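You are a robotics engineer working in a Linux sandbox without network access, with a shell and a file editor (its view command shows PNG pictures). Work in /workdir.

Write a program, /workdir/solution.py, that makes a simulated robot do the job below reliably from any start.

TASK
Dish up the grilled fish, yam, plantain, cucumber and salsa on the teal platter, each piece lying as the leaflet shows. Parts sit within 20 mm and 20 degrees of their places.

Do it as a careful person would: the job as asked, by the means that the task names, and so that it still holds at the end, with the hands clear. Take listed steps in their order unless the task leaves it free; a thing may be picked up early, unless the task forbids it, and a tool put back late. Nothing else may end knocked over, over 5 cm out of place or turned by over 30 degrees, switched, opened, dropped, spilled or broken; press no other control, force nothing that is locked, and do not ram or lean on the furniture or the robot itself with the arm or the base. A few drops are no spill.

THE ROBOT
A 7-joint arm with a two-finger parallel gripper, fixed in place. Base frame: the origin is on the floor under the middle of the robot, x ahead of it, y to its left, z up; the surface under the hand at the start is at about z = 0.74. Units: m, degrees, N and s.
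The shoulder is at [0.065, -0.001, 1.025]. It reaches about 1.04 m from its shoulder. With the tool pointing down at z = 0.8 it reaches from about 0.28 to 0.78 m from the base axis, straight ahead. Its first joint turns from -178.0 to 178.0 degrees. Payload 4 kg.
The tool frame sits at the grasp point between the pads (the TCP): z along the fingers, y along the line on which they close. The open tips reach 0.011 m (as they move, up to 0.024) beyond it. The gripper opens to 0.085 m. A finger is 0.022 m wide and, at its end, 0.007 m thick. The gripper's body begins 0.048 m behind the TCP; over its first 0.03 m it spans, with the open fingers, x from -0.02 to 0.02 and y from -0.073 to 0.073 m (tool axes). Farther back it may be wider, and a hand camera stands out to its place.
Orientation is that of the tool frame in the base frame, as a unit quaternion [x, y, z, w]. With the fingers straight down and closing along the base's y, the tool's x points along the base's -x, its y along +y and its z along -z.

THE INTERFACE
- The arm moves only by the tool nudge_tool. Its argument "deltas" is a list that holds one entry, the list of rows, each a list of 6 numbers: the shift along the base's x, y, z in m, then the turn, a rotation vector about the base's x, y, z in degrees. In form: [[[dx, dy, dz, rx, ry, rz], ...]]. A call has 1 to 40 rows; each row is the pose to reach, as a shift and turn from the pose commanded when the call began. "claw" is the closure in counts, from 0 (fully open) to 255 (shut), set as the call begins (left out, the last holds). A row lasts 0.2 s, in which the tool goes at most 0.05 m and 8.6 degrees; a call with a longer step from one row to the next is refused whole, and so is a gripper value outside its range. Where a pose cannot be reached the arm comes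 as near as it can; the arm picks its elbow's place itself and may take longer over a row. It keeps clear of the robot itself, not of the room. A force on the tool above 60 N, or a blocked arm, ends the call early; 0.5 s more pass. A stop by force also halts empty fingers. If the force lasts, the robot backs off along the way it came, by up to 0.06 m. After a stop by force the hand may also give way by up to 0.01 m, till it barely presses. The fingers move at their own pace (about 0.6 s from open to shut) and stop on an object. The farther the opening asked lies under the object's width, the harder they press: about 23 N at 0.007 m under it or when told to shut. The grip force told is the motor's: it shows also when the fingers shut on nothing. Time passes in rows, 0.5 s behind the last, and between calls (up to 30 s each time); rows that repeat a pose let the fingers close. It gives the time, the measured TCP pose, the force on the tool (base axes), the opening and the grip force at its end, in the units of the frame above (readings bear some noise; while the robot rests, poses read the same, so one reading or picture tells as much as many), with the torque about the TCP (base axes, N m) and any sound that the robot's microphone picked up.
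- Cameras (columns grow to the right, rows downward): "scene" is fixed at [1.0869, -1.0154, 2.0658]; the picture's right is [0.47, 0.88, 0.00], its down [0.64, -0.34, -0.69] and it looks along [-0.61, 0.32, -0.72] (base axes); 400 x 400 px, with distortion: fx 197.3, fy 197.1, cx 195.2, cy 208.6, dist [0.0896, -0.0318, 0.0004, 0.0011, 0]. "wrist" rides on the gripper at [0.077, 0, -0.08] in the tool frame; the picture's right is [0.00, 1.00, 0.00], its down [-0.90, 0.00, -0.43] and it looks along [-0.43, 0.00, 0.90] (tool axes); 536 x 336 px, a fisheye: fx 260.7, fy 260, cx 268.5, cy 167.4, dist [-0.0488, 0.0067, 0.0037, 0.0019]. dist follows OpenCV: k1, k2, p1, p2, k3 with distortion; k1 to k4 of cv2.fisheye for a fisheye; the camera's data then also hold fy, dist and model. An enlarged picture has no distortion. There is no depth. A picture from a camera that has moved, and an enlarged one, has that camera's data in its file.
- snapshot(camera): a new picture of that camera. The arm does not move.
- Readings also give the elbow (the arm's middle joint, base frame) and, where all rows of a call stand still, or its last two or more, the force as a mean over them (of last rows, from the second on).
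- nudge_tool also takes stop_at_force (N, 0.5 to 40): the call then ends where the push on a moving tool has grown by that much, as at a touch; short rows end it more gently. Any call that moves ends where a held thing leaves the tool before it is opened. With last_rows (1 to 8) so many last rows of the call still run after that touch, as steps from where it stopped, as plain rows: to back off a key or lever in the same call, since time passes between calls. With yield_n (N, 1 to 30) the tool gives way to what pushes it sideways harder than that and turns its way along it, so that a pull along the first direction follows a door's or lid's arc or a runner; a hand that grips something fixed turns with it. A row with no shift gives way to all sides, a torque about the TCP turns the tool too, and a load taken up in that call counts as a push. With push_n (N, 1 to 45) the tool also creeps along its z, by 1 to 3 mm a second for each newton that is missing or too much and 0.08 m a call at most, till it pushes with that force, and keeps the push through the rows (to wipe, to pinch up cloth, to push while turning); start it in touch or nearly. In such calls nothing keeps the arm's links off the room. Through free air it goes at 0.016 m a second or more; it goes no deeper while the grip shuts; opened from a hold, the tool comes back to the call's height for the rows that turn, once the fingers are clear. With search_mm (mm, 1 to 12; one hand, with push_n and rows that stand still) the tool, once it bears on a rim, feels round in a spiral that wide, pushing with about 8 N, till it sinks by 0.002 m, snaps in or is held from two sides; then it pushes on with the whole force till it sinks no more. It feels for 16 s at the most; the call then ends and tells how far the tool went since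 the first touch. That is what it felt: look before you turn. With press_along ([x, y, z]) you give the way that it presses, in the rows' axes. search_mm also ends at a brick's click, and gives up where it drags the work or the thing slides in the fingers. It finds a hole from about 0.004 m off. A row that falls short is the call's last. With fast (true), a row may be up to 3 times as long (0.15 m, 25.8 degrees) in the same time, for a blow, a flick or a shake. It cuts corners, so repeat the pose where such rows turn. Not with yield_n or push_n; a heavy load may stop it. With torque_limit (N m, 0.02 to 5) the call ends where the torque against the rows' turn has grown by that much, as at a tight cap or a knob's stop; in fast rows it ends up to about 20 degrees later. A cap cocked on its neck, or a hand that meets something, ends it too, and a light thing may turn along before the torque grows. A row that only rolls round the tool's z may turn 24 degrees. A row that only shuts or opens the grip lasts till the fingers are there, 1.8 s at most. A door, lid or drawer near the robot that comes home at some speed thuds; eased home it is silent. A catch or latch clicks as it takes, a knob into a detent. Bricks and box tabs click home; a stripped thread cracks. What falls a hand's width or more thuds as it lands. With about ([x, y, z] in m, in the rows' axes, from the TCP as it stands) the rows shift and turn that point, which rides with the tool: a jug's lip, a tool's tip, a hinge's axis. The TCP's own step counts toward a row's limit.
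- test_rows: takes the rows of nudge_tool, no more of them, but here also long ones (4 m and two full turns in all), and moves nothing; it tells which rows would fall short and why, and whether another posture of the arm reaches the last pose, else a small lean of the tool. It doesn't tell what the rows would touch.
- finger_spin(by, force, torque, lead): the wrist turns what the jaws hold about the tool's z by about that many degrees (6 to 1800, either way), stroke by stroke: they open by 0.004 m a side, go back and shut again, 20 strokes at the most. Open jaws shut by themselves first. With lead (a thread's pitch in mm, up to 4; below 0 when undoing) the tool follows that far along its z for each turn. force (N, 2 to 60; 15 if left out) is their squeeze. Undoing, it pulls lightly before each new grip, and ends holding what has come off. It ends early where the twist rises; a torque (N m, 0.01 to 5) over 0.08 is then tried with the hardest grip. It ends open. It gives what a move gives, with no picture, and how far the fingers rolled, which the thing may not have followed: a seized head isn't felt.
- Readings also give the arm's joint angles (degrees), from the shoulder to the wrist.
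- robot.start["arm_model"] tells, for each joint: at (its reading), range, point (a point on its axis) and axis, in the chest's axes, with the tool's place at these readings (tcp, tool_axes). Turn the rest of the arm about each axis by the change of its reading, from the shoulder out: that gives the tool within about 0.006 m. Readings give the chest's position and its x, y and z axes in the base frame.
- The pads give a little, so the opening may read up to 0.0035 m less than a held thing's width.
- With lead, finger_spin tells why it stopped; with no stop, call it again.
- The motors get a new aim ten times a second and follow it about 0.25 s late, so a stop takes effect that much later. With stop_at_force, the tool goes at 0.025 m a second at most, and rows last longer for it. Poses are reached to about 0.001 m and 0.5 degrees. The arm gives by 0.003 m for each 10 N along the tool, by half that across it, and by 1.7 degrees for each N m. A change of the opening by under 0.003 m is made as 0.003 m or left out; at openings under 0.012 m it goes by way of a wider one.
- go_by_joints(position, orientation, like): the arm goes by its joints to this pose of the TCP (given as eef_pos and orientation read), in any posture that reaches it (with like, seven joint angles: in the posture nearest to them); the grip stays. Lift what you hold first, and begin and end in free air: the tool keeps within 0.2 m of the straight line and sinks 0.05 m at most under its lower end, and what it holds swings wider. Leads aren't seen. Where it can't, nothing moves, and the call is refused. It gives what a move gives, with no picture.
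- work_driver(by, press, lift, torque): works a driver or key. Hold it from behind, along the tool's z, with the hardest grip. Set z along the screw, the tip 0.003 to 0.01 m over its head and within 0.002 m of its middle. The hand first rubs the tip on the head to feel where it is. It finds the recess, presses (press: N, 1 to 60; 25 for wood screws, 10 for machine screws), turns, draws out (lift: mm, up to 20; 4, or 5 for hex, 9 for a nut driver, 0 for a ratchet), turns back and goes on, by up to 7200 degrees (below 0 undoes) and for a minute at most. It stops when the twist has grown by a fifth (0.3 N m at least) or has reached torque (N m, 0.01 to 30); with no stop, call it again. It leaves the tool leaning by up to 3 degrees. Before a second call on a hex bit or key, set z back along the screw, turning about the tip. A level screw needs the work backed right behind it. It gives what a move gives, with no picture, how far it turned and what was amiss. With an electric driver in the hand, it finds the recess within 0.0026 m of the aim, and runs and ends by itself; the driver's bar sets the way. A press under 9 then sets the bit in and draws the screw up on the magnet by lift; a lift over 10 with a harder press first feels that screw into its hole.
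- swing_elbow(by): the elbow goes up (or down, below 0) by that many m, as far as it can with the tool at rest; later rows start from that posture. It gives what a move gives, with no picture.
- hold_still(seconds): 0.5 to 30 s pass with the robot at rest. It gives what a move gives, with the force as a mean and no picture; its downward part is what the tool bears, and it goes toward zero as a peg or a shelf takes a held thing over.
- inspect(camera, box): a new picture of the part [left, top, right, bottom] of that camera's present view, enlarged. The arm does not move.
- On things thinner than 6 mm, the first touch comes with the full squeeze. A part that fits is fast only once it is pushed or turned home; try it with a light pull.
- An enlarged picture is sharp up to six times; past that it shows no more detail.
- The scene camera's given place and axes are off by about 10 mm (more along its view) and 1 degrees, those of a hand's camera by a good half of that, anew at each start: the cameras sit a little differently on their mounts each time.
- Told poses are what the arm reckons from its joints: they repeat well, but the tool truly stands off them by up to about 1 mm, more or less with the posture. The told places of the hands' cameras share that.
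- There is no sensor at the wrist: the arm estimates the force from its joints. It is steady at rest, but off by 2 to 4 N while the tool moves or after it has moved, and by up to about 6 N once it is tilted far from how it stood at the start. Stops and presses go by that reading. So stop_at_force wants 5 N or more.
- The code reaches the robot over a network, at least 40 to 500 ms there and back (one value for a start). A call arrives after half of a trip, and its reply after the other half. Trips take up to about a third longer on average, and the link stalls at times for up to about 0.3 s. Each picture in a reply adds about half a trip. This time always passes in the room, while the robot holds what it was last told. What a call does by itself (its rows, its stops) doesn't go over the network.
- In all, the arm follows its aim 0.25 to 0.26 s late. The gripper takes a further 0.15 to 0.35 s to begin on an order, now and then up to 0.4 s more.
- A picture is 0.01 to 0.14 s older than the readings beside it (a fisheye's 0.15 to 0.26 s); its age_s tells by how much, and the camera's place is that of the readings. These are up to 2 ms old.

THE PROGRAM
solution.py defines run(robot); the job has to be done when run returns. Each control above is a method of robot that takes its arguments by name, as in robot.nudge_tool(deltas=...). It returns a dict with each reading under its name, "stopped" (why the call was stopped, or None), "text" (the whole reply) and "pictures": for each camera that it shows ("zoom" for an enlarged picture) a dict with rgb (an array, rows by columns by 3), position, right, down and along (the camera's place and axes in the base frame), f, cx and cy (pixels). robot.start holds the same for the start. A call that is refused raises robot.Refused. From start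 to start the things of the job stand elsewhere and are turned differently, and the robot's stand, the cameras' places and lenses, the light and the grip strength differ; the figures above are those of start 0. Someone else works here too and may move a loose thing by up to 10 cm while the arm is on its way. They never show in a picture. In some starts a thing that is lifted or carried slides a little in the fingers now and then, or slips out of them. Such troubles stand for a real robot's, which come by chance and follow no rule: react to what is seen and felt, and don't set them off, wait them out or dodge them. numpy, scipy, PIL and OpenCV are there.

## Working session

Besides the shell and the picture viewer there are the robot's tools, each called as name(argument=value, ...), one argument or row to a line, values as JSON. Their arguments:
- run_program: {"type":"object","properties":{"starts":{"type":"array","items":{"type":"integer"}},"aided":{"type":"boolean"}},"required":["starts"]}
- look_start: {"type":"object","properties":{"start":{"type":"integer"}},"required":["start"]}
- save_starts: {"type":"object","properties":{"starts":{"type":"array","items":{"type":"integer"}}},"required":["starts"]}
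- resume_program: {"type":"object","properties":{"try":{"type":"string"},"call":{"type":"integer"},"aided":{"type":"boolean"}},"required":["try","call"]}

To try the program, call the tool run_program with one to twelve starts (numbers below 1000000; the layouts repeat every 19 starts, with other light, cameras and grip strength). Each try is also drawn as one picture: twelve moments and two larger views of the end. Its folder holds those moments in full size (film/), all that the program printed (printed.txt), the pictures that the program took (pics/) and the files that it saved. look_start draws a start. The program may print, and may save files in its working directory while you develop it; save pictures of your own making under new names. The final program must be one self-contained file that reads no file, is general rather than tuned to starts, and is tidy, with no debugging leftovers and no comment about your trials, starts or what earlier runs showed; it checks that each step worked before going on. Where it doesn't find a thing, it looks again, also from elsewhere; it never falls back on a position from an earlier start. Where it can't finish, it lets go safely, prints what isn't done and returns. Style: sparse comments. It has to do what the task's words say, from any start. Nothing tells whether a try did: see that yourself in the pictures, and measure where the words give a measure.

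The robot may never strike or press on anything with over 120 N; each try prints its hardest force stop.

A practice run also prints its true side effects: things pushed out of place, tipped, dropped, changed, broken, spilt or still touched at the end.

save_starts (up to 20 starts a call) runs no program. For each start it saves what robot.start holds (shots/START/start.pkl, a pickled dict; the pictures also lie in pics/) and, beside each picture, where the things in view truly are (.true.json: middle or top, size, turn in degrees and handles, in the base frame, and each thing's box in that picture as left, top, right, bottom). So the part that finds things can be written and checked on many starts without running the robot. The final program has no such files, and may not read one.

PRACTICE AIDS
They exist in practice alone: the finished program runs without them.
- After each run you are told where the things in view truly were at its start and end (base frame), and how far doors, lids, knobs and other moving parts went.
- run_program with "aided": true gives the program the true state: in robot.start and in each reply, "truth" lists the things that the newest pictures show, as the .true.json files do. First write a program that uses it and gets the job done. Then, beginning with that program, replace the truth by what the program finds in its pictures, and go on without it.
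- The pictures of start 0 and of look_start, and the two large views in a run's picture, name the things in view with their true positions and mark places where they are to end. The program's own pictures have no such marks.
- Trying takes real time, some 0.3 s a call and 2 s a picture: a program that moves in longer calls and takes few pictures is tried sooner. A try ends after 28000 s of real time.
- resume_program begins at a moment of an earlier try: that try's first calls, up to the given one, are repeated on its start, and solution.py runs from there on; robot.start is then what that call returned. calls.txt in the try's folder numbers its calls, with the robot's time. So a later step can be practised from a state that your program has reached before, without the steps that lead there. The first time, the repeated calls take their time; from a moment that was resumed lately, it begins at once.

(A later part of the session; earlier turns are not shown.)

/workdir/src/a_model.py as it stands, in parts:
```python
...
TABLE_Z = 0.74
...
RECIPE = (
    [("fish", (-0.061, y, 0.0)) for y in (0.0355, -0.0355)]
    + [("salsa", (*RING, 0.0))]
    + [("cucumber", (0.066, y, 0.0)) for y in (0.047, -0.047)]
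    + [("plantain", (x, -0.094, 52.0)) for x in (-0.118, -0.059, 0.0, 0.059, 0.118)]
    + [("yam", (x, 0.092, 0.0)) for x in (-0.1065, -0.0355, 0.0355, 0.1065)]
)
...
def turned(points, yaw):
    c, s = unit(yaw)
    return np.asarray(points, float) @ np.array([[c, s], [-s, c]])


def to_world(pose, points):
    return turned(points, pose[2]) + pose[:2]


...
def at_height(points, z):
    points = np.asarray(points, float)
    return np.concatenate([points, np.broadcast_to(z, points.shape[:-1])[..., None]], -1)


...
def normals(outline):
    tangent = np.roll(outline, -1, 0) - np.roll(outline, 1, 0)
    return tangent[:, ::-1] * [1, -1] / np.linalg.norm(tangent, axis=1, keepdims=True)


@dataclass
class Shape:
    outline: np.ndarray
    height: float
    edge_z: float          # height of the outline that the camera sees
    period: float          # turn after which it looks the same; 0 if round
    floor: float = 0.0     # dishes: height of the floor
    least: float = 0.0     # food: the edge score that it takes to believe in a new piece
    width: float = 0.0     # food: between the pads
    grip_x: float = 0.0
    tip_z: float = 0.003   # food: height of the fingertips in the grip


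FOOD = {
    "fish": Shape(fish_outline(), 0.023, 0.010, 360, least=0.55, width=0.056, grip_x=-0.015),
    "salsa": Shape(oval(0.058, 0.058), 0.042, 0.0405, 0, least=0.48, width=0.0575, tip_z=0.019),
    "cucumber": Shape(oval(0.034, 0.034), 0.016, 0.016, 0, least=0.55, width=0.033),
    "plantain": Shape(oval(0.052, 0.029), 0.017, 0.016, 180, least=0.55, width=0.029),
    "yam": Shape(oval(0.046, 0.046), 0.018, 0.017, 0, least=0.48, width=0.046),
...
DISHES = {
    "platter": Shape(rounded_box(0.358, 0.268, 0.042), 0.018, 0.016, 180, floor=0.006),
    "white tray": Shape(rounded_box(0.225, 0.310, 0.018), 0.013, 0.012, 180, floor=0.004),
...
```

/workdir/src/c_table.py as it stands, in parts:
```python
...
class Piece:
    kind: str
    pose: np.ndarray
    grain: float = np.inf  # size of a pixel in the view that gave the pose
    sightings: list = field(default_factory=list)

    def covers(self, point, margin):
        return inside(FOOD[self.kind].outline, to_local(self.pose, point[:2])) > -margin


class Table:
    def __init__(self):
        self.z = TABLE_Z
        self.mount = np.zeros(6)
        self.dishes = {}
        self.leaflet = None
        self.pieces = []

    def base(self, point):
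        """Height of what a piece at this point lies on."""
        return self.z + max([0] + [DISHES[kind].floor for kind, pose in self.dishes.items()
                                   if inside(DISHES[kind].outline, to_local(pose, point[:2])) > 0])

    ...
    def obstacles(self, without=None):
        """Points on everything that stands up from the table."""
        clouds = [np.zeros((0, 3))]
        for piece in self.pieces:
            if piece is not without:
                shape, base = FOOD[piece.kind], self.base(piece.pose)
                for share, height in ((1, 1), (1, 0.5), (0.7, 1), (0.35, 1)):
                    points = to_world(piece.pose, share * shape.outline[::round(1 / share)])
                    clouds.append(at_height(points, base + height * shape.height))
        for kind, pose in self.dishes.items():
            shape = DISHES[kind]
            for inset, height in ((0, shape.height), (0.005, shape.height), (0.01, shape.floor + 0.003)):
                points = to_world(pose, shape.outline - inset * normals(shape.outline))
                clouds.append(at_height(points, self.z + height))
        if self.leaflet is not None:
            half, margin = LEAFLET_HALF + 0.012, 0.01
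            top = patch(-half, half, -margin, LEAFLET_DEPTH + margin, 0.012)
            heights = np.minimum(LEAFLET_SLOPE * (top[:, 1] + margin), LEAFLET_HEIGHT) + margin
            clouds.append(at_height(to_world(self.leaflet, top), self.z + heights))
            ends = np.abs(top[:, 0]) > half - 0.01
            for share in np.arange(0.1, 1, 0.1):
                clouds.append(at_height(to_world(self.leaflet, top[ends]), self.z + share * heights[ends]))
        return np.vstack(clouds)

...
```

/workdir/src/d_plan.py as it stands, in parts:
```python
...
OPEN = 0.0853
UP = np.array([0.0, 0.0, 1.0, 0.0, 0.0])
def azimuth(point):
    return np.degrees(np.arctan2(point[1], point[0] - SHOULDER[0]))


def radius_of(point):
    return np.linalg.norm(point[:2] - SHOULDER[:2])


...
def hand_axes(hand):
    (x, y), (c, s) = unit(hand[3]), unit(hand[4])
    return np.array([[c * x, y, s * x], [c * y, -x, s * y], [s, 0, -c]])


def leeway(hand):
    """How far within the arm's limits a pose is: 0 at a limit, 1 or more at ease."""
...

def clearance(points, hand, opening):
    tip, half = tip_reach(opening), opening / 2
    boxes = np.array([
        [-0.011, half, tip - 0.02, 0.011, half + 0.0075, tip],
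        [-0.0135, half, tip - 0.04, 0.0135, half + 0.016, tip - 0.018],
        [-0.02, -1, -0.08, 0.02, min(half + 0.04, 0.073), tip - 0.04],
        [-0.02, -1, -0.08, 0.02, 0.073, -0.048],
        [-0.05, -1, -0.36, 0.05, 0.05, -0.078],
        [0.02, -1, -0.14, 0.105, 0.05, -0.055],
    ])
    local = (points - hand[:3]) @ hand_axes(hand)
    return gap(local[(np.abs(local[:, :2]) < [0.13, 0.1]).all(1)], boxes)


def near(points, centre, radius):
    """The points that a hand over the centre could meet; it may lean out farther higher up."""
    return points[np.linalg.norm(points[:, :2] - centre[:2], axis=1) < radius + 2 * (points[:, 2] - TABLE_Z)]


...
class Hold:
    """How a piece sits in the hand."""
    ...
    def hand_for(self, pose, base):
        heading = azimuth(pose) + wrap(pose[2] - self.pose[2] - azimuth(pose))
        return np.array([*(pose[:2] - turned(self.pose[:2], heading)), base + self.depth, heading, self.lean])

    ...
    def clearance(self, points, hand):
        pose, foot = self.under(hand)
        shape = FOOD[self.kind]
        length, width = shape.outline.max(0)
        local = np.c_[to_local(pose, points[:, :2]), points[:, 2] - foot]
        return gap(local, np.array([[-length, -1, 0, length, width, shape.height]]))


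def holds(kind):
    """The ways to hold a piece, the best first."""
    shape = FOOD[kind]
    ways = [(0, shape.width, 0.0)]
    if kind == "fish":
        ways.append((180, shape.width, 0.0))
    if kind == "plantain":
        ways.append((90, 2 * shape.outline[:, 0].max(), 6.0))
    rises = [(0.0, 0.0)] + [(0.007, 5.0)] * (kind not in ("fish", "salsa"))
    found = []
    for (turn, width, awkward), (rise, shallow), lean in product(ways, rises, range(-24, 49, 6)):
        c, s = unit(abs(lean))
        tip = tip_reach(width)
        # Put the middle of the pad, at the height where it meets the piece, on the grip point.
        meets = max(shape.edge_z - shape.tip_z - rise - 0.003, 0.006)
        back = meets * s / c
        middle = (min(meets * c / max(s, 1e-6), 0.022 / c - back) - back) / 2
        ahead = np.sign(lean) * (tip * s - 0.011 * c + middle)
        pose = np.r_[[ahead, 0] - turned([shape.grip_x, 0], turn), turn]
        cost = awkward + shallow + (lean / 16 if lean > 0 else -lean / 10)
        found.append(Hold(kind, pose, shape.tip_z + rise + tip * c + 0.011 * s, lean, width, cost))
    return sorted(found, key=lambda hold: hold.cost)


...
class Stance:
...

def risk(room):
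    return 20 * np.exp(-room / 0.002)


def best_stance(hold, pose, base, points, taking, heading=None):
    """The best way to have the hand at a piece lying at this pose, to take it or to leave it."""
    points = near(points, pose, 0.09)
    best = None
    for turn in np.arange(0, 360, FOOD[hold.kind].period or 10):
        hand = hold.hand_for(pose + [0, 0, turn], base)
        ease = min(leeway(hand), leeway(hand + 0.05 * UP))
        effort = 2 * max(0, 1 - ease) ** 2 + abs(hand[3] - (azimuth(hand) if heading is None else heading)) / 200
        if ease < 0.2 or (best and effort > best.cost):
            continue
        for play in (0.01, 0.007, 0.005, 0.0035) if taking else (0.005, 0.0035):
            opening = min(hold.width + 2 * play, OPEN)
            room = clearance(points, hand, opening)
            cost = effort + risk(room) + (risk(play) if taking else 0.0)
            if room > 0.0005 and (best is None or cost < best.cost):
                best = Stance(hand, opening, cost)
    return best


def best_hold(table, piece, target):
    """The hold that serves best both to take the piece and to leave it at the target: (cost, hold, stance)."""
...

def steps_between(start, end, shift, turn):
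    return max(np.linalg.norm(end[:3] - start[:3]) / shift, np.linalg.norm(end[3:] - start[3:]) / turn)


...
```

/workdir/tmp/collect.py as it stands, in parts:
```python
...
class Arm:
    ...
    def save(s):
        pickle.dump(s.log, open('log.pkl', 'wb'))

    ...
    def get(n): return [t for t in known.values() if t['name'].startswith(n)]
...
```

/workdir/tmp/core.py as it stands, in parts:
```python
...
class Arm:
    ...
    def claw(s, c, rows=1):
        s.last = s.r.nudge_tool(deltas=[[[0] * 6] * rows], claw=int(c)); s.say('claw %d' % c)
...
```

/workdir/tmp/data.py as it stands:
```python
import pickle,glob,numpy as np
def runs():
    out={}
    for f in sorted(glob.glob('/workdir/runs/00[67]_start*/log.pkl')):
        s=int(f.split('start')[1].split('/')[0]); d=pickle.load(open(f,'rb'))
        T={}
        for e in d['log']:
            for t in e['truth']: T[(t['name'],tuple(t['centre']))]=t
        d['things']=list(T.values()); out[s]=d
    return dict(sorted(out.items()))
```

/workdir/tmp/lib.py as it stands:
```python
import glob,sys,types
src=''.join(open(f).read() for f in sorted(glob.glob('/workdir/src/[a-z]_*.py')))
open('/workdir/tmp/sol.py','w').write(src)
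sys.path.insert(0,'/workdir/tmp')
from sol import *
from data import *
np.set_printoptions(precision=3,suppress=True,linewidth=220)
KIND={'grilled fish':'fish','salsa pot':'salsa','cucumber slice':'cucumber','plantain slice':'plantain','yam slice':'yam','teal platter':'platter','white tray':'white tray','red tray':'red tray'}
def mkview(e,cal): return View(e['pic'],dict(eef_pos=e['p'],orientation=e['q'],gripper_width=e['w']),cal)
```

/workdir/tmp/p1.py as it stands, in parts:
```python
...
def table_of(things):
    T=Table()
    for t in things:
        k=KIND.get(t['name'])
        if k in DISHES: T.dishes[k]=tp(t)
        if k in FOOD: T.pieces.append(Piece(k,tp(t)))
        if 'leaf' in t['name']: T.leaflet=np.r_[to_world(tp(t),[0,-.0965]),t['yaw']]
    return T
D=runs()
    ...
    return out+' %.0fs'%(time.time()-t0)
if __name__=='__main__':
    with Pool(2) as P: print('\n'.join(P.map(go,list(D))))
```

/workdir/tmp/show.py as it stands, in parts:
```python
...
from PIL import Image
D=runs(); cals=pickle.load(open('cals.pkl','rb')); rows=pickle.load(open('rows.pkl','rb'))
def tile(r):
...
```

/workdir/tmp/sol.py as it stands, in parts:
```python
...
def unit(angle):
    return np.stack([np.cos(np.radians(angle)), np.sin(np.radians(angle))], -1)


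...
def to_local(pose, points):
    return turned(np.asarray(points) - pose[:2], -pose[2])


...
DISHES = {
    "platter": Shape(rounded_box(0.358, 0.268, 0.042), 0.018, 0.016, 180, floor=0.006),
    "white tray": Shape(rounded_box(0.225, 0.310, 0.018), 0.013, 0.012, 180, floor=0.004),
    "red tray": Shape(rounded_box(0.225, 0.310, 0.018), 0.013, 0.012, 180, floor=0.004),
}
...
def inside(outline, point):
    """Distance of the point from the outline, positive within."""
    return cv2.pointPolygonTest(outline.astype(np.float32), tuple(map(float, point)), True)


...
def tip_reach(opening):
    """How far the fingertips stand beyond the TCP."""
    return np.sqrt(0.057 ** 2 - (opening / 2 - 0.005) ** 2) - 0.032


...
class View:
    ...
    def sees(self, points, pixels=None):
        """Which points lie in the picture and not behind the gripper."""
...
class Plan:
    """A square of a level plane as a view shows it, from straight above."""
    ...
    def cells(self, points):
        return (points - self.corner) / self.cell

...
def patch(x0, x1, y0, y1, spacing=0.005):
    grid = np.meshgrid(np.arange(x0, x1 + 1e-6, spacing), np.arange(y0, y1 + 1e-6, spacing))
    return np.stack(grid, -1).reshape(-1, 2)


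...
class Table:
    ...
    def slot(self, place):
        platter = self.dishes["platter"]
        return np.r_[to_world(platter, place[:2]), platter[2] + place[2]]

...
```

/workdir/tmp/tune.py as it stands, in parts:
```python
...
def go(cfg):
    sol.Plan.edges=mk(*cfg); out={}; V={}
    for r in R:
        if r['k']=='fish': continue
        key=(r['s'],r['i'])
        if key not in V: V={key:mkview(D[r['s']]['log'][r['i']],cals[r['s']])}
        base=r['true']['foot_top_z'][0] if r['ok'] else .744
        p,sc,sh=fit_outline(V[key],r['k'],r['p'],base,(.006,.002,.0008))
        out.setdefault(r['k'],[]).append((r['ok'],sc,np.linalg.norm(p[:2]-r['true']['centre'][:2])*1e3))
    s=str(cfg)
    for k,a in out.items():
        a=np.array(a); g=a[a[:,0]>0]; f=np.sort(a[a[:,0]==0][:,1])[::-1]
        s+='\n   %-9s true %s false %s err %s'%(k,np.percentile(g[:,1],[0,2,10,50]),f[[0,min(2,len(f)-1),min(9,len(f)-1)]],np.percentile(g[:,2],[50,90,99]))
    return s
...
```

run_program(
  starts=[3],
  aided=true,
)

```text
start 3: the program ran to its end; ended at 157 s after 86 calls; force stops 0; side effects: none; picture: runs/009_start3/film.png
truly, at the start (base frame, m): teal platter middle [0.402, 0.429, 0.749], turned -46.0 degrees; grilled fish middle [0.679, 0.237, 0.755], turned -47.0 degrees; grilled fish middle [0.621, 0.182, 0.755], turned -47.0 degrees; yam slice middle [0.19, 0.73, 0.753], turned -45.0 degrees; yam slice middle [0.279, 0.645, 0.753], turned -42.0 degrees; yam slice middle [0.141, 0.682, 0.753], turned -45.0 degrees; yam slice middle [0.102, 0.814, 0.749], turned -28.0 degrees; plantain slice middle [0.078, 0.642, 0.752], turned 45.0 degrees; plantain slice middle [0.122, 0.598, 0.752], turned 45.0 degrees; plantain slice middle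 [0.187, 0.538, 0.752], turned -168.0 degrees; plantain slice middle [0.045, 0.578, 0.752], turned -45.0 degrees; plantain slice middle [0.101, 0.521, 0.752], turned -45.0 degrees; cucumber slice middle [0.557, 0.053, 0.752], turned -47.0 degrees; salsa pot middle [0.477, 0.129, 0.765], turned 78.0 degrees; white tray middle [0.147, 0.624, 0.746], turned -45.0 degrees; fish platter leaflet middle [0.573, 0.64, 0.873], turned -47.0 degrees
truly, at the end (base frame, m): teal platter middle [0.402, 0.429, 0.749], turned -46.0 degrees; grilled fish middle [0.679, 0.237, 0.755], turned -47.0 degrees; grilled fish middle [0.621, 0.182, 0.755], turned -47.0 degrees; yam slice middle [0.19, 0.73, 0.753], turned -45.0 degrees; yam slice middle [0.279, 0.645, 0.753], turned -42.0 degrees; cucumber slice middle [0.603, 0.095, 0.752], turned -47.0 degrees; cucumber slice middle [0.557, 0.053, 0.752], turned -47.0 degrees; salsa pot middle [0.477, 0.129, 0.765], turned 78.0 degrees; red tray middle [0.603, 0.164, 0.746], turned -47.0 degrees
claw 160 13.5 [0.4027, -0.0204, 0.9] F [0.7, 0.1, 1.2] w 0.0316 0.0 j [33.5, 20.1, 47.9, 119.1, -19.9, 48.9, -19.1] None ['mean force: [0.67, 0.09, 1.05]']
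0.3211 0.3199 depth 0.0353 [0.2, -0.1, 0.6] False 0.0316
0.3217 0.3212 depth 0.0361 [1.2, 0.2, 0.1] False 0.0316
0.3233 0.3228 depth 0.036 [0.9, 0.2, 0.8] False 0.0316
0.3245 0.3243 depth 0.0358 [-0.6, 0.0, 0.9] False 0.0316
0.3265 0.3259 depth 0.0352 [0.4, -0.2, 1.5] False 0.0313
0.3277 0.3264 depth 0.032 [-1.7, -2.2, 1.4] True 0.0313
0.3295 0.3296 depth 0.0067 [-0.2, 0.3, 0.6] True 0.0316
0.3308 0.3304 depth 0.0064 [-0.8, 0.5, 0.1] True 0.0316
0.3321 0.3329 depth 0.0061 [-0.8, 0.7, -0.1] True 0.0316
0.3339 0.3331 depth 0.0062 [0.1, -0.4, 1.1] True 0.0313
0.3351 0.3356 depth 0.0006 [0.9, 1.2, 1.3] True 0.0316
0.3365 0.337 depth 0.0004 [0.0, 1.2, 0.4] True 0.0316
0.338 0.339 depth 0.0005 [0.5, 0.5, 0.5] True 0.0316
0.3394 0.3399 depth 0.0005 [-0.8, 0.1, 1.2] True 0.0316
0.3418 0.3418 depth 0.0004 [-0.4, 0.2, 0.6] True 0.0316
0.3423 0.3426 depth 0.0005 [0.3, 1.5, 0.2] True 0.0316
```

```bash
cd /workdir; python - <<'E'
s=open('src/d_plan.py').read()
old=s[s.index("        [-0.011, half, tip - 0.02"):s.index("        [-0.02, -1, -0.08, 0.02, 0.073")]
s=s.replace(old,"""        [-0.011, half, tip - 0.04, 0.011, half + 0.007, tip],
        [-0.0075, half, tip - 0.04, 0.0075, half + 0.0145, tip - 0.006],
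        [-0.02, -1, -0.08, 0.02, half + 0.033, tip - 0.038],
""")
s=s.replace('[(0.007, 5.0)] * (kind','[(0.003, 1.2), (0.006, 4.0)] * (kind')
open('src/d_plan.py','w').write(s)
s=open('src/c_table.py').read()
s=s.replace("""                for share, height in ((1, 1), (1, 0.5), (0.7, 1), (0.35, 1)):
                    points = to_world(piece.pose, share * shape.outline[::round(1 / share)])
                    clouds.append(at_height(points, base + height * shape.height))
""","""                for share, z in ((1, shape.edge_z / 2), (1, shape.edge_z), (0.8, shape.height), (0.4, shape.height)):
                    clouds.append(at_height(to_world(piece.pose, share * shape.outline), base + z))
""")
open('src/c_table.py','w').write(s)
s=open('src/a_model.py').read()
s=s.replace("(0.0355, -0.0355)]\n    + [(\"salsa\"","(0.0385, -0.0385)]\n    + [(\"salsa\"").replace("(x, 0.092, 0.0)","(x, 0.0945, 0.0)").replace("(x, -0.094, 52.0)","(x, -0.095, 52.0)").replace("tip_z: float = 0.003 ","tip_z: float = 0.004 ")
open('src/a_model.py','w').write(s)
E
cd tmp; time python p1.py
```

```text
 0 f2/l0/25 f9/l18/25v s0/l0/25 c0/l0/57 c1/l0/25v p2/l6/25 p4/l30/33 p2/l6/33 p2/l0/33 p5/l-18/25v y1/l12/33 y3/l24/33 y1/l0/33 y3/l42/37v 8s
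 1 f2/l0/25 f9/l18/25v s0/l0/25 c1/l0/57 c0/l0/25 p2/l6/25 p4/l0/33 p2/l6/33 p2/l0/33 p2/l0/33 y0/l0/25v y1/l0/37 y1/l0/33 y1/l12/37v 5s
 2 f3/l0/25 f9/l18/25v s0/l0/25 c0/l0/57 c1/l0/25v p2/l6/25 p4/l30/33 p2/l6/25v p6/l-18/33 p8/l24X/37 y0/l0/33 y2/l0/33 y2/l24/37 y4/l18/33 8s
 3 f3/l0/25 f9/l12/25v s0/l0/25 c0/l0/57 c1/l0/25v p2/l6/25 p4/l30/33 p3/l6/25v p2/l0/33 p8/l-6/33 y0/l0/33 y1/l12/33 y2/l24/37 y3/l24/33 8s
 4 f3/l0/25 f9/l18/25v s0/l0/25 c1/l0/57 c2/l6/25v p2/l6/25 p4/l30/33 p3/l6/33 p4/l-18/33 p16/l18X/37 y1/l6/33 y1/l0/33 y1/l0/33 y3/l30/46v 8s
 5 f2/l0/25 f9/l18/25v s0/l0/25 c0/l0/57 c3/l24/25v p2/l6/25 p4/l30/33 p2/l6/33 p2/l0/33 p2/l0/25v y0/l0/25 y1/l6/33 y2/l30/37v y3/l24/33 7s
 6 f3/l0/25 f9/l18/25v s0/l0/25 c1/l0/57 c2/l6/25v p2/l0/25 p4/l0/33 p2/l6/33 p2/l0/33 p2/l0/33 y0/l0/33 y1/l0/37v y1/l0/37v y1/l0/33 6s
 7 f3/l6/25 f10/l36/25v s0/l0/25 c3/l12/57 c3/l0/25v p2/l6/25 p4/l30/33 p3/l6/25v p8/l0/33 p14/l18X/37 y1/l6/25v y1/l0/33 y1/l0/33v y2/l12/33 8s
 8 f2/l0/25 f9/l18/25v s0/l0/25 c0/l0/57 c0/l0/25 p2/l6/25 p4/l30/33 p2/l6/25v p2/l0/33 p2/l0/33 y0/l0/25 y2/l18/37 y2/l30/37v y4/l30/46v 6s
 9 f3/l0/25 f10/l18/25v s0/l0/25 c0/l0/57 c1/l0/25v p2/l6/25 p4/l24/33 p2/l0/25v p5/l30/37 p8/l0/25v y0/l0/25 y1/l12/33 y2/l18/37 y2/l30/37 6s
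10 f2/l0/25 f9/l18/33 s0/l0/25 c1/l0/57 c5/l18/25v p2/l0/25 p4/l0/33 p2/l-12/33 p6/l6/33 p14/l18X/37 y0/l0/25 y1/l0/33 y1/l12/37 y1/l0/61v 8s
11 f2/l0/25 f9/l18/25v s0/l0/25 c0/l0/57 c1/l0/25v p2/l6/25 p4/l24/33 p3/l6/25v p2/l0/33 p9/l12/37 y0/l0/33 y1/l0/33 y1/l0/33 y2/l18/37v 5s
12 f4/l0/25 f9/l18/25v s0/l0/25 c1/l0/57 c1/l0/25v p2/l6/25 p4/l0/33 p2/l0/33 p2/l0/33 p4/l0/33 y1/l6/25v y1/l0/33v y1/l0/37 y2/l0/33v 7s
13 f2/l0/25 f9/l18/33 s0/l0/25 c1/l0/57 c0/l0/25v p2/l0/25 p4/l0/33 p2/l0/33 p2/l0/33 p2/l0/33 y0/l0/25v y1/l0/33 y1/l0/46v y1/l12/37v 5s
14 f3/l0/25 f9/l18/25v s0/l0/25 c1/l0/57 c0/l0/25v p2/l-12/25 p4/l-6/33 p3/l0/33 p4/l-12/33 p17/l-24X/37 y0/l0/25 y1/l0/33 y1/l0/61v y1/l6/37 5s
15 f3/l0/25 f9/l18/25v s0/l0/25 c1/l0/57 c1/l6/25v p2/l6/25 p4/l0/33 p2/l0/33 p2/l0/33 p3/l0/37 y0/l0/25 y1/l0/37v y1/l0/33 y4/l18/33 8s
17 f3/l6/25 f11/l30/33 s0/l0/25 c1/l0/57 c1/l0/25v p2/l6/25 p4/l24/33 p2/l6/25v p2/l0/33 p8/l0/33 y0/l0/33 y1/l0/33 y1/l6/33 y4/l12/33 8s
18 f3/l0/25v FAIL(fish r0.78) s0/l0/25 c0/l0/25 c0/l0/33v p2/l12/25 p4/l0/33 p2/l12/25 p5/l18/33 p8/l18/29 y1/l0/33 y2/l6/37 y2/l24/37 y5/l18/33v 9s
real	1m8.182s
user	1m58.753s
sys	0m0.572s
```

```bash
cd /workdir; python - <<'E'
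s=open('src/d_plan.py').read()
old=s[s.index("        for play in (0.01"):s.index("    return best\n\n\ndef best_hold")]
new='''        for play in (0.01, 0.007, 0.005, 0.0035) if taking else (0.005, 0.003):
            opening = min(hold.width + 2 * play, OPEN)
            room = clearance(points, hand, opening)
            if taking:
                cost = effort + risk(room) + risk(play)
            else:
                cost = effort + risk(room + play) + 0.2 * (risk(room) + risk(play))
            if room > (0.0005 if taking else -0.001) and (best is None or cost < best.cost):
                best = Stance(hand, opening, cost)
'''
open('src/d_plan.py','w').write(s.replace(old,new))
E
cd tmp; cat > p2.py <<'E'
from p1 import *
from PIL import Image
def draw(T,p,hold,st,tag):
    im=np.full((260,260,3),255,np.uint8); c=p[:2]; f=lambda q:np.int32(((q-c)*[1,-1])*1300+130)
    for k,d in T.dishes.items(): cv2.polylines(im,[f(to_world(d,DISHES[k].outline))],True,(0,0,0))
    for q in T.pieces: cv2.polylines(im,[f(to_world(q.pose,FOOD[q.kind].outline))],True,(200,100,0))
    if st is not None:
      h=st.hand; A=hand_axes(h); tip=tip_reach(st.opening)
      for g in (1,-1):
        for hx,th,z in ((.011,.007,0),(.0075,.0145,.006)):
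            P=np.array([[x,g*(st.opening/2+y),tip-z] for x,y in ((hx,0),(hx,th),(-hx,th),(-hx,0))])@A.T+h[:3]; cv2.polylines(im,[f(P[:,:2])],True,(255,0,0))
    cv2.line(im,(130,130),tuple(f(c-.03*unit(azimuth(c)))),(0,200,0))
    cv2.putText(im,tag,(2,12),0,.4,(0,0,255)); return im
def go(s):
    T=table_of(D[s]['things']); done=[]; ims=[]
    for kind,place in RECIPE:
        tgt=T.slot(place); c=[(best_hold(T,p,tgt),p) for p in T.pieces if p.kind==kind and p not in done]
        (cost,hold,take),p=min(c,key=lambda a:a[0][0])
        if hold is None: print(s,p.pose,radius_of(p.pose),azimuth(p.pose),tgt,radius_of(tgt),azimuth(tgt))
        elif cost>6.5: ims.append(draw(T,p.pose,hold,take,'%d r%.2f h%.1f t%.1f all%.1f l%d w%.0f'%(s,radius_of(p.pose),hold.cost,take.cost,cost,hold.lean,hold.width*1e3)))
        p.pose=tgt; done.append(p)
    return ims
if __name__=='__main__':
    with Pool(2) as P: ims=sum(P.map(go,list(D)),[])
    ims+=[ims[0]*0]*(-len(ims)%5)
    Image.fromarray(np.vstack([np.hstack(ims[i:i+5]) for i in range(0,len(ims),5)])).save('l.png')
E
python p2.py
```

```text
18 [  0.816   0.172 -44.   ] 0.7753192890674138 12.81736823279518 [   0.503    0.405 -131.   ] 0.6004006642816785 42.45739783391715
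```

View /workdir/tmp/l.png

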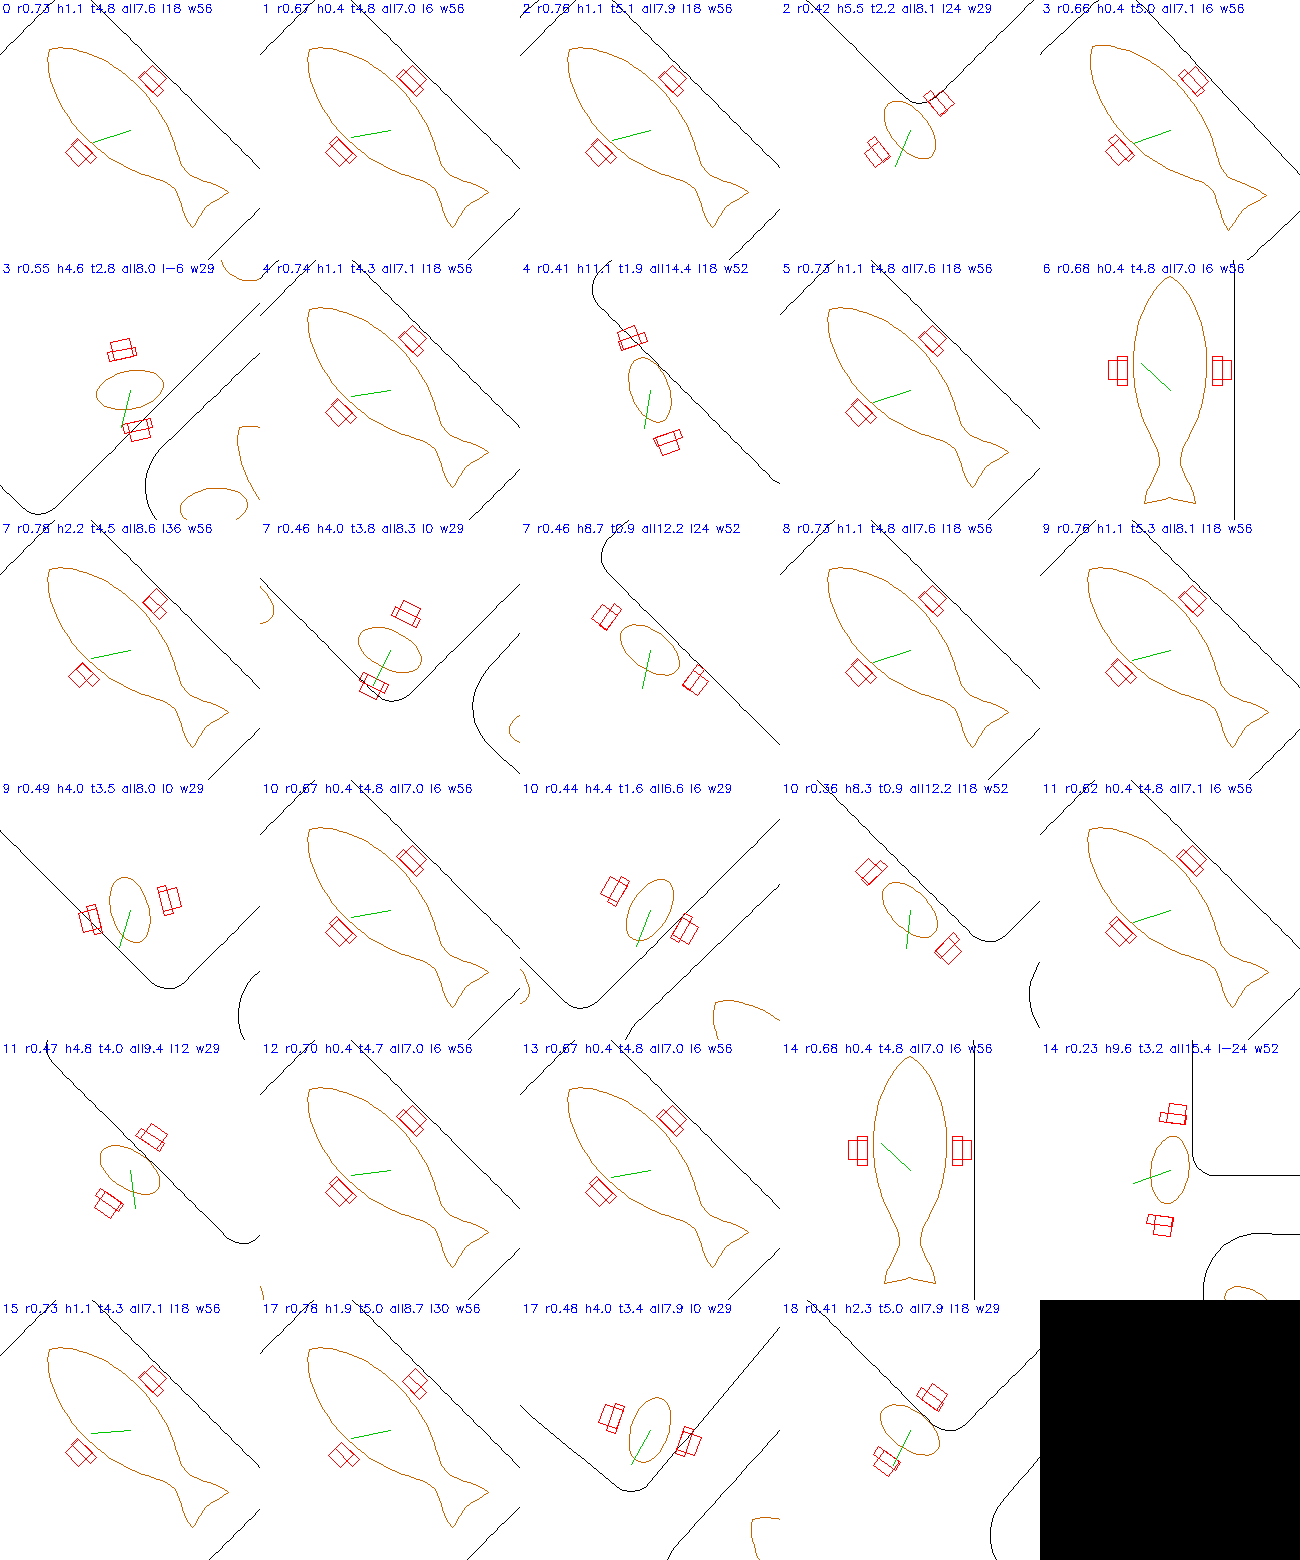

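```bash
cd /workdir; cat tmp/core.py > solution.py; cat >> solution.py <<'E'

def run(robot):
    a = Arm(robot)
    a.go([a.p[0], a.p[1], 1.0]); a.claw(235, 2)
    w = a.last['gripper_width']; tip = tip_reach(w)
    def un(d): return np.array([np.cos(np.radians(d)), np.sin(np.radians(d)), 0])
    for name, c, h, half, side, ss in (('platter', [0.402, 0.429, 0], 44, -0.135, 0.0, (-20, -17, -14, -12, -10, -8, -6, -4, -2, 20, 22, 24)), ('red', [0.603, 0.164, 0], 43, -0.155, -0.03, (-14, -11, -9, -7, -5, -3, -1, 20, 22, 24))):
        for s in ss:
            p = np.array(c) + un(h) * (half - s / 1000 + 0.011) + un(h + 90) * side + [0, 0, 0.74 + tip + 0.024]
            a.go(np.r_[a.p[:2], p[2] + (0.06 if s == ss[0] else 0)]); a.go(p + [0, 0, 0.06 if s == ss[0] else 0], h, 0); a.go(p)
            a.go(p - [0, 0, 0.026], step=0.002, stop_at_force=5)
            print(name, round(-((a.p - c) @ un(h) - half - 0.011) * 1000, 1), 'height', round((a.p[2] - tip - 0.7395) * 1000, 1), bool(a.last['stopped']))
    a.go(a.p + [0, 0, 0.15])
E
cd tmp; cat > m.py <<'E'
from lib import *
from PIL import Image
D=runs(); cals=pickle.load(open('cals.pkl','rb')); ims=[]
for s in (2,4,7,10,11,14,18,3):
    d=D[s]; tr=[t for t in d['things'] if 'white' in t['name']][0]; tp=np.r_[tr['centre'][:2],tr['yaw']]
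    t=min([t for t in d['things'] if 'plant' in t['name']],key=lambda t:abs(inside(DISHES['white tray'].outline,to_local(tp,t['centre'][:2]))))
    V=[mkview(e,cals[s]) for e in d['log'] if e['tag']!='leafz']; c=np.array(t['centre'])
    v=min([v for v in V if v.sees(at_height(c[:2]+unit(np.arange(0,360,30))*.03,.75)).all()],key=lambda v:np.linalg.norm(v.origin-c)+np.linalg.norm(v.origin[:2]-c[:2]))
    P=Plan(v,c,.06,.754,.0004); im=P.rgb.astype(np.uint8).copy()
    for q in P.cells(to_world(tp,DISHES['white tray'].outline)): cv2.circle(im,tuple(int(a) for a in q),1,(0,0,255))
    cv2.putText(im,'%d z%.3f tilt %s'%(s,t['foot_top_z'][0],t['tilt']),(2,12),0,.5,(255,0,255)); ims.append(im)
Image.fromarray(np.vstack([np.hstack(ims[:4]),np.hstack(ims[4:])])).save('l.png')
E
python m.py
```

```text
(no output)
```

run_program(
  starts=[3],
  aided=true,
)

```text
start 3: the program ran to its end; ended at 162 s after 91 calls; force stops 0; side effects: none; picture: runs/010_start3/film.png
truly, at the start (base frame, m): teal platter middle [0.402, 0.429, 0.749], turned -46.0 degrees; grilled fish middle [0.679, 0.237, 0.755], turned -47.0 degrees; grilled fish middle [0.621, 0.182, 0.755], turned -47.0 degrees; yam slice middle [0.19, 0.73, 0.753], turned -45.0 degrees; yam slice middle [0.279, 0.645, 0.753], turned -42.0 degrees; yam slice middle [0.141, 0.682, 0.753], turned -45.0 degrees; yam slice middle [0.102, 0.814, 0.749], turned -28.0 degrees; plantain slice middle [0.078, 0.642, 0.752], turned 45.0 degrees; plantain slice middle [0.122, 0.598, 0.752], turned 45.0 degrees; plantain slice middle [0.187, 0.538, 0.752], turned -168.0 degrees; plantain slice middle [0.045, 0.578, 0.752], turned -45.0 degrees; plantain slice middle [0.101, 0.521, 0.752],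 turned -45.0 degrees; cucumber slice middle [0.557, 0.053, 0.752], turned -47.0 degrees; salsa pot middle [0.477, 0.129, 0.765], turned 78.0 degrees; white tray middle [0.147, 0.624, 0.746], turned -45.0 degrees; fish platter leaflet middle [0.573, 0.64, 0.873], turned -47.0 degrees
truly, at the end (base frame, m): teal platter middle [0.402, 0.429, 0.749], turned -46.0 degrees; grilled fish middle [0.678, 0.235, 0.755], turned -47.0 degrees; grilled fish middle [0.62, 0.18, 0.755], turned -47.0 degrees; cucumber slice middle [0.601, 0.093, 0.752], turned -47.0 degrees; cucumber slice middle [0.556, 0.051, 0.752], turned -47.0 degrees; salsa pot middle [0.475, 0.128, 0.765], turned 78.0 degrees; red tray middle [0.602, 0.163, 0.746], turned -47.0 degrees
claw 235 3.4 [0.2762, 0.3987, 1.0004] F [0.3, -0.5, 0.8] w 0.0054 0.0 j [60.7, 22.0, -1.0, 87.6, 0.4, 70.4, 118.3] None ['mean force: [0.26, -0.65, 0.76]']
platter -20.1 height 5.7 True
platter -16.6 height 5.9 True
platter -14.3 height 5.9 True
platter -13.0 height 5.8 True
platter -10.8 height 8.7 True
platter -8.8 height 11.8 True
platter -7.1 height 14.2 True
platter -3.8 height 17.9 True
platter -1.1 height 17.9 True
platter 19.9 height 17.8 True
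platter 21.8 height 17.7 True
platter 24.3 height -0.1 True
red -14.2 height 19.5 True
red -10.6 height 3.6 True
red -8.9 height 3.7 True
red -6.7 height 3.5 True
red -5.6 height 3.7 True
red -3.5 height 3.7 True
red -1.2 height 12.6 True
red 19.8 height 13.0 True
red 22.4 height 12.6 True
red 24.0 height 12.6 True
```

View /workdir/tmp/l.png

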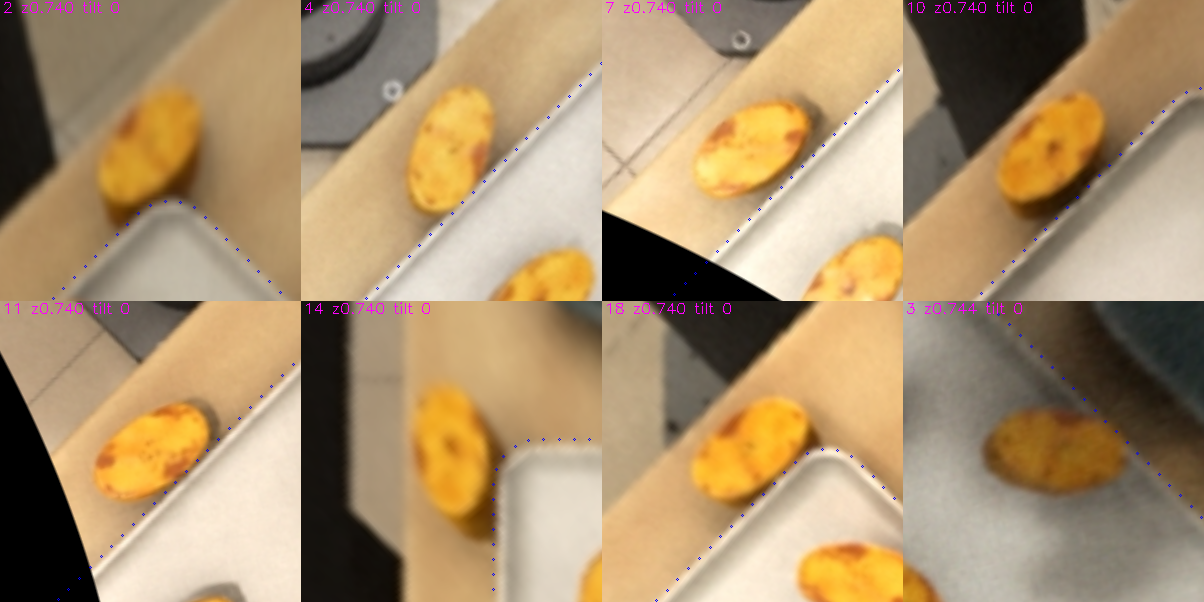

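```bash
cd /workdir; python - <<'E'
s=open('src/a_model.py').read()
s=s.replace("""    floor: float = 0.0     # dishes: height of the floor
""","""    floor: float = 0.0     # dishes: height of the floor
    wall: float = 0.0      # dishes: how far the wall slopes inward
""").replace("180, floor=0.006)","180, floor=0.006, wall=0.009)")
s=s.replace("0.016, 180, floor=0.006","0.016, 180, floor=0.006")
open('src/a_model.py','w').write(s)
s=open('src/c_table.py').read()
old=s[s.index("            for inset, height in ((0, shape.height)"):s.index("        if self.leaflet is not None:\n            half")]
s=s.replace(old,"""            halfway = (shape.height + shape.floor) / 2
            for inset, z in ((0, halfway), (0, shape.height), (0.004, shape.height), (0.004 + shape.wall / 2, halfway)):
                clouds.append(at_height(to_world(pose, shape.outline - inset * normals(shape.outline)), self.z + z))
""")
s=s.replace("""    sightings: list = field(default_factory=list)
""","""    sightings: list = field(default_factory=list)
    misses: list = field(default_factory=list)  # hand poses that failed to take it
""")
open('src/c_table.py','w').write(s)

s=open('src/d_plan.py').read()
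old=s[s.index("def clearance(points"):s.index("        [-0.0075, half")]
s=s.replace(old,'''def clearance(points, hand, opening, stroke=0.0):
    """Least distance of the points from the hand, whose fingers each close by the stroke."""
    tip, half = tip_reach(opening - 2 * stroke), opening / 2
    boxes = np.array([
        [-0.011, half - stroke, tip - 0.04, 0.011, half + 0.007, tip],
''')
old=s[s.index("def holds(kind)"):s.index("@dataclass\nclass Stance")]
s=s.replace(old,'''def holds(kind):
    """The ways to hold a piece, the best first. Each choice comes with its cost."""
    shape = FOOD[kind]
    turns = {"fish": [(0, 0), (180, 0)],
             "plantain": [(0, 0), (90, 5), (75, 6), (105, 6), (60, 8), (120, 8)]}.get(kind, [(0, 0)])
    rises = [(0, 0)] if kind == "salsa" else [(0, 0), (0.002, 0.8)] + [(0.005, 3.5)] * (kind != "fish")
    shifts = [(0, 0)] + [(0.005, 2), (-0.005, 2)] * (kind == "plantain")
    found = []
    for (turn, awkward), (rise, shallow), (shift, lopsided), lean in product(turns, rises, shifts, range(-24, 49, 6)):
        width = shape.width if turn % 180 == 0 else np.ptp(turned(shape.outline, turn)[:, 1])
        tip, (c, s) = tip_reach(width), unit(abs(lean))
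        # Put the middle of the pad, at the height where it meets the piece, on the grip point.
        meets = max(shape.edge_z - shape.tip_z - rise - 0.003, 0.006)
        back = meets * s / c
        middle = (min(meets * c / max(s, 1e-6), 0.022 / c - back) - back) / 2
        ahead = shift + np.sign(lean) * (tip * s - 0.011 * c + middle)
        pose = np.r_[[ahead, 0] - turned([shape.grip_x, 0], turn), turn]
        cost = awkward + shallow + lopsided + (lean / 14 if lean > 0 else -lean / 9) * (2 if turn % 180 else 1)
        found.append(Hold(kind, pose, shape.tip_z + rise + tip * c + 0.011 * s, lean, width, cost))
    return sorted(found, key=lambda hold: hold.cost)


''')
old=s[s.index("def best_stance"):s.index("def steps_between")]
s=s.replace(old,'''def stances(hold, pose, base, heading=None):
    """The hand poses within reach that put the held piece at this pose, each with its effort."""
    for turn in np.arange(0, 360, FOOD[hold.kind].period or 10):
        hand = hold.hand_for(pose + [0, 0, turn], base)
        ease = min(leeway(hand), leeway(hand + 0.05 * UP))
        twist = abs(hand[3] - (azimuth(hand) if heading is None else heading))
        if ease > 0.2:
            yield hand, 2 * max(0, 1 - ease) ** 2 + twist / 200


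def taking(hold, piece, base, points):
    best = NO_STANCE
    for hand, effort in stances(hold, piece.pose, base):
        effort += sum(5 * np.exp(-np.sum(((hand - miss)[2:] / [0.004, 15, 9]) ** 2)) for miss in piece.misses)
        for play in (0.01, 0.007, 0.005, 0.0035):
            if effort + risk(play) < best.cost:
                opening = min(hold.width + 2 * play, OPEN)
                room = clearance(points, hand, opening, play)
                if room > 0.0005 and effort + risk(play) + risk(room) < best.cost:
                    best = Stance(hand, opening, effort + risk(play) + risk(room))
    return best


def leaving(hold, target, base, points, heading=None):
    best = NO_STANCE
    for hand, effort in stances(hold, target, base, heading):
        room = clearance(points, hand, hold.width) if effort < best.cost else 0
        for play in (0.005, 0.003) if room > 0.001 else ():
            opening = min(hold.width + 2 * play, OPEN)
            cost = effort + risk(room) + 0.2 * (risk(play) + risk(clearance(points, hand, opening, play)))
            if cost < best.cost:
                best = Stance(hand, opening, cost)
    return best


@dataclass
class Transfer:
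    piece: Piece
    target: np.ndarray
    cost: float
    hold: Hold = None
    take: Stance = None


def plan_transfer(table, piece, target, limit=np.inf):
    """The hold that serves best both to take the piece and to leave it at the target."""
    points = table.obstacles(without=piece)
    here, there = near(points, piece.pose, 0.09), near(points, target, 0.09)
    best = Transfer(piece, target, limit)
    for hold in holds(piece.kind):
        if hold.cost > best.cost:
            break
        take = taking(hold, piece, table.base(piece.pose), here)
        if hold.cost + take.cost < best.cost:
            cost = hold.cost + take.cost + leaving(hold, target, table.base(target), there).cost
            if cost < best.cost:
                best = Transfer(piece, target, cost, hold, take)
    return best


def plan_parking(table, piece, target, limit=np.inf):
    """A transfer to a free spot on a tray, from which the piece can go on to the target, if it has one."""
    points = table.obstacles(without=piece)
    spots = []
    for kind, pose in table.dishes.items():
        length, width = DISHES[kind].outline.max(0) - 0.03
        for place, turn in product(patch(-length, length, -width, width, 0.0165), (0, 90, 180, 270)):
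            spot = np.r_[to_world(pose, place), pose[2] + turn]
            if turn < (FOOD[piece.kind].period or 1) and (kind != "platter" or len(table.dishes) == 1):
                room = room_at(piece.kind, spot, near(points, spot, 0.1))
                if room > 0.008:
                    spots.append((abs(radius_of(spot) - 0.55) / 10 - min(room, 0.03), spot))
    best = Transfer(piece, target, limit)
    for _, spot in sorted(spots, key=lambda item: item[0])[:8]:
        first = plan_transfer(table, piece, spot, best.cost - 3)
        if first.hold and target is not None:
            others = replace(table, pieces=[other for other in table.pieces if other is not piece])
            first.cost += plan_transfer(others, Piece(piece.kind, spot), target, best.cost).cost
        if first.hold and first.cost + 2 < best.cost:
            best = replace(first, cost=first.cost + 2)
    return best


def room_at(kind, pose, points):
    """The gap, seen from above, between a piece at this pose and the points."""
    local = to_local(pose, points[:, :2])
    outline = FOOD[kind].outline
    local = local[(np.abs(local) < outline.max(0) + 0.03).all(1)]
    if len(local) == 0:
        return 0.03
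    offsets = local[:, None] - outline
    distances = np.linalg.norm(offsets, axis=2)
    nearest = distances.argmin(1)
    side = (offsets[np.arange(len(local)), nearest] * normals(outline)[nearest]).sum(1)
    return (distances.min(1) * np.sign(side)).min()


''')
s=s.replace('''def risk(room):''','''NO_STANCE = Stance(None, OPEN, np.inf)


def risk(room):''')
open('src/d_plan.py','w').write(s)
s=open('src/c_table.py').read()
old=s[s.index("class Table:"):s.index("    def base(self")]
s=s.replace(old,'''@dataclass
class Table:
    z: float = TABLE_Z
    mount: np.ndarray = field(default_factory=lambda: np.zeros(6))
    dishes: dict = field(default_factory=dict)
    leaflet: np.ndarray = None
    pieces: list = field(default_factory=list)

''')
open('src/c_table.py','w').write(s)
E
cd tmp; cat > p2.py <<'E'
from p1 import *
from PIL import Image
def draw(T,p,hold,st,tag):
    im=np.full((260,260,3),255,np.uint8); c=p[:2]; f=lambda q:np.int32(((q-c)*[1,-1])*1300+130)
    for k,d in T.dishes.items(): cv2.polylines(im,[f(to_world(d,DISHES[k].outline))],True,(0,0,0))
    for q in T.pieces: cv2.polylines(im,[f(to_world(q.pose,FOOD[q.kind].outline))],True,(200,100,0))
    if st is not None:
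      h=st.hand; A=hand_axes(h); tip=tip_reach(st.opening)
      for g in (1,-1):
        for hx,th,z in ((.011,.007,0),(.0075,.0145,.006)):
            P=np.array([[x,g*(st.opening/2+y),tip-z] for x,y in ((hx,0),(hx,th),(-hx,th),(-hx,0))])@A.T+h[:3]; cv2.polylines(im,[f(P[:,:2])],True,(255,0,0))
    cv2.line(im,(130,130),tuple(f(c-.03*unit(azimuth(c)))),(0,200,0))
    cv2.putText(im,tag,(2,12),0,.4,(0,0,255)); return im
def go(s):
    T=table_of(D[s]['things']); done=[]; ims=[]; out='%2d'%s; t0=time.time()
    for kind,place in RECIPE:
      tgt=T.slot(place)
      for _ in range(3):
        tr=Transfer(None,tgt,np.inf)
        for p in T.pieces:
            if p.kind==kind and p not in done:
                c=plan_transfer(T,p,tgt,tr.cost)
                if c.hold: tr=c
                last=p
        p=tr.piece or last
        if tr.cost>9:
            c=plan_parking(T,p,tgt,tr.cost)
            if c.hold: out+=' (%.0f)'%tr.cost; tr=c
        hold,take=tr.hold,tr.take
        if hold is None: out+=' FAIL'; p.pose=tgt; done.append(p); break
        out+=' %s%.0f/%d%s'%(kind[0],tr.cost,hold.lean,'' if tr.target is tgt else 'PARK')
        if tr.cost>6.5 and (kind!='fish' or s==18): ims.append(draw(T,p.pose,hold,take,'%d r%.2f h%.1f t%.1f all%.1f l%d w%.0f'%(s,radius_of(p.pose),hold.cost,take.cost,tr.cost,hold.lean,hold.width*1e3)))
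        p.pose=tr.target
        if tr.target is tgt: done.append(p); break
    print(out,'%.0fs'%(time.time()-t0))
    return ims
if __name__=='__main__':
    with Pool(2) as P: ims=sum(P.map(go,list(D)),[])
    ims+=[ims[0]*0]*(-len(ims)%5)
    Image.fromarray(np.vstack([np.hstack(ims[i:i+5]) for i in range(0,len(ims),5)])).save('l.png')
E
python p2.py
```

```text
 3 f5/0 f8/12 s1/0 c1/0 c1/0 p2/0 p4/24 p2/0 p2/0 (15) p13/0PARK p1/0 y1/0 y2/12 y3/24 y5/18 15s
 4 f5/0 f8/18 s1/0 c1/0 c2/0 p2/0 p4/24 p2/0 p4/0 (21) p14/0PARK p1/0 y1/6 y1/6 y1/0 y3/30 9s
 5 f5/0 f8/18 s1/0 c1/0 c5/30 p2/0 p4/24 p2/0 p2/0 p2/0 y1/0 y1/6 y3/30 y5/24 4s
 9 f5/0 f8/30 s1/0 c1/0 c1/0 p2/0 p4/24 p1/0 p4/0 (12) p12/0PARK p1/0 y1/0 y2/12 y2/18 y3/30 10s
10 f5/0 f8/12 s1/0 c1/0 c8/18 p2/0 p4/6 p2/0 (13) p11/0PARK p1/0 (13) p9/0PARK p1/0 y1/0 y1/0 y2/0 y2/6 12s
11 f5/0 f8/6 s1/0 c1/0 c1/0 p2/0 p4/24 p2/0 p2/0 p12/0 y1/0 y1/0 y1/0 y2/18 5s
 0 f5/0 f8/18 s1/0 c1/0 c1/0 p2/0 p4/24 p2/0 p2/0 p6/24 y2/12 y2/0 y4/42 y5/18 6s
 1 f5/0 f8/12 s1/0 c1/0 c1/0 p2/0 p4/12 p2/0 p2/0 p2/0 y0/0 y1/0 y1/0 y2/6 3s
 2 f6/-6 f8/30 s1/0 c1/0 c1/0 p1/0 p4/24 p2/0 p7/12 p10/36 y1/0 y2/0 y3/24 y6/24 7s
 6 f5/0 f8/12 s1/0 c1/0 c2/0 p2/0 p4/6 p2/0 p2/0 p2/0 y1/0 y1/0 y1/0 y1/0 3s
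 7 f6/6 f9/30 s0/0 c3/6 c3/0 p2/0 p4/24 p2/0 p10/18 p11/0 y1/6 y1/0 y1/0 y3/12 13s
 8 f5/0 f8/18 s1/0 c1/0 c1/0 p2/0 p4/24 p2/0 p2/0 p2/0 y1/0 y2/18 y3/30 y5/30 3s
12 f5/0 f8/12 s1/0 c1/0 c1/0 p2/0 p4/6 p2/0 p2/0 p4/0 y1/6 y1/0 y1/0 y2/0 4s
13 f5/0 f8/12 s1/0 c1/0 c1/0 p2/0 p5/6 p2/0 p2/0 p2/0 y1/0 y1/0 y1/0 y2/12 3s
14 f5/0 f8/12 s0/0 c1/0 c1/0 p3/-6 p5/-6 p2/0 p4/6 (19) p13/-12PARK p1/0 y1/0 y1/0 y1/0 y1/6 5s
15 f6/-6 f8/12 s1/0 c1/0 c1/0 p2/0 p4/12 p2/0 p2/0 p3/0 y1/0 y1/0 y1/0 y6/24 4s
17 f6/6 f9/30 s1/0 c1/0 c1/0 p1/0 p4/12 p2/0 p2/0 p15/6 y0/0 y1/0 y2/6 y13/18 15s
18 f5/0 (inf) f14/36PARK f4/0 s1/0 c1/0 c1/0 p2/0 p5/-6 p2/0 p7/30 (13) p10/0PARK p1/0 y1/0 y2/6 y3/24 y8/24 13s
```

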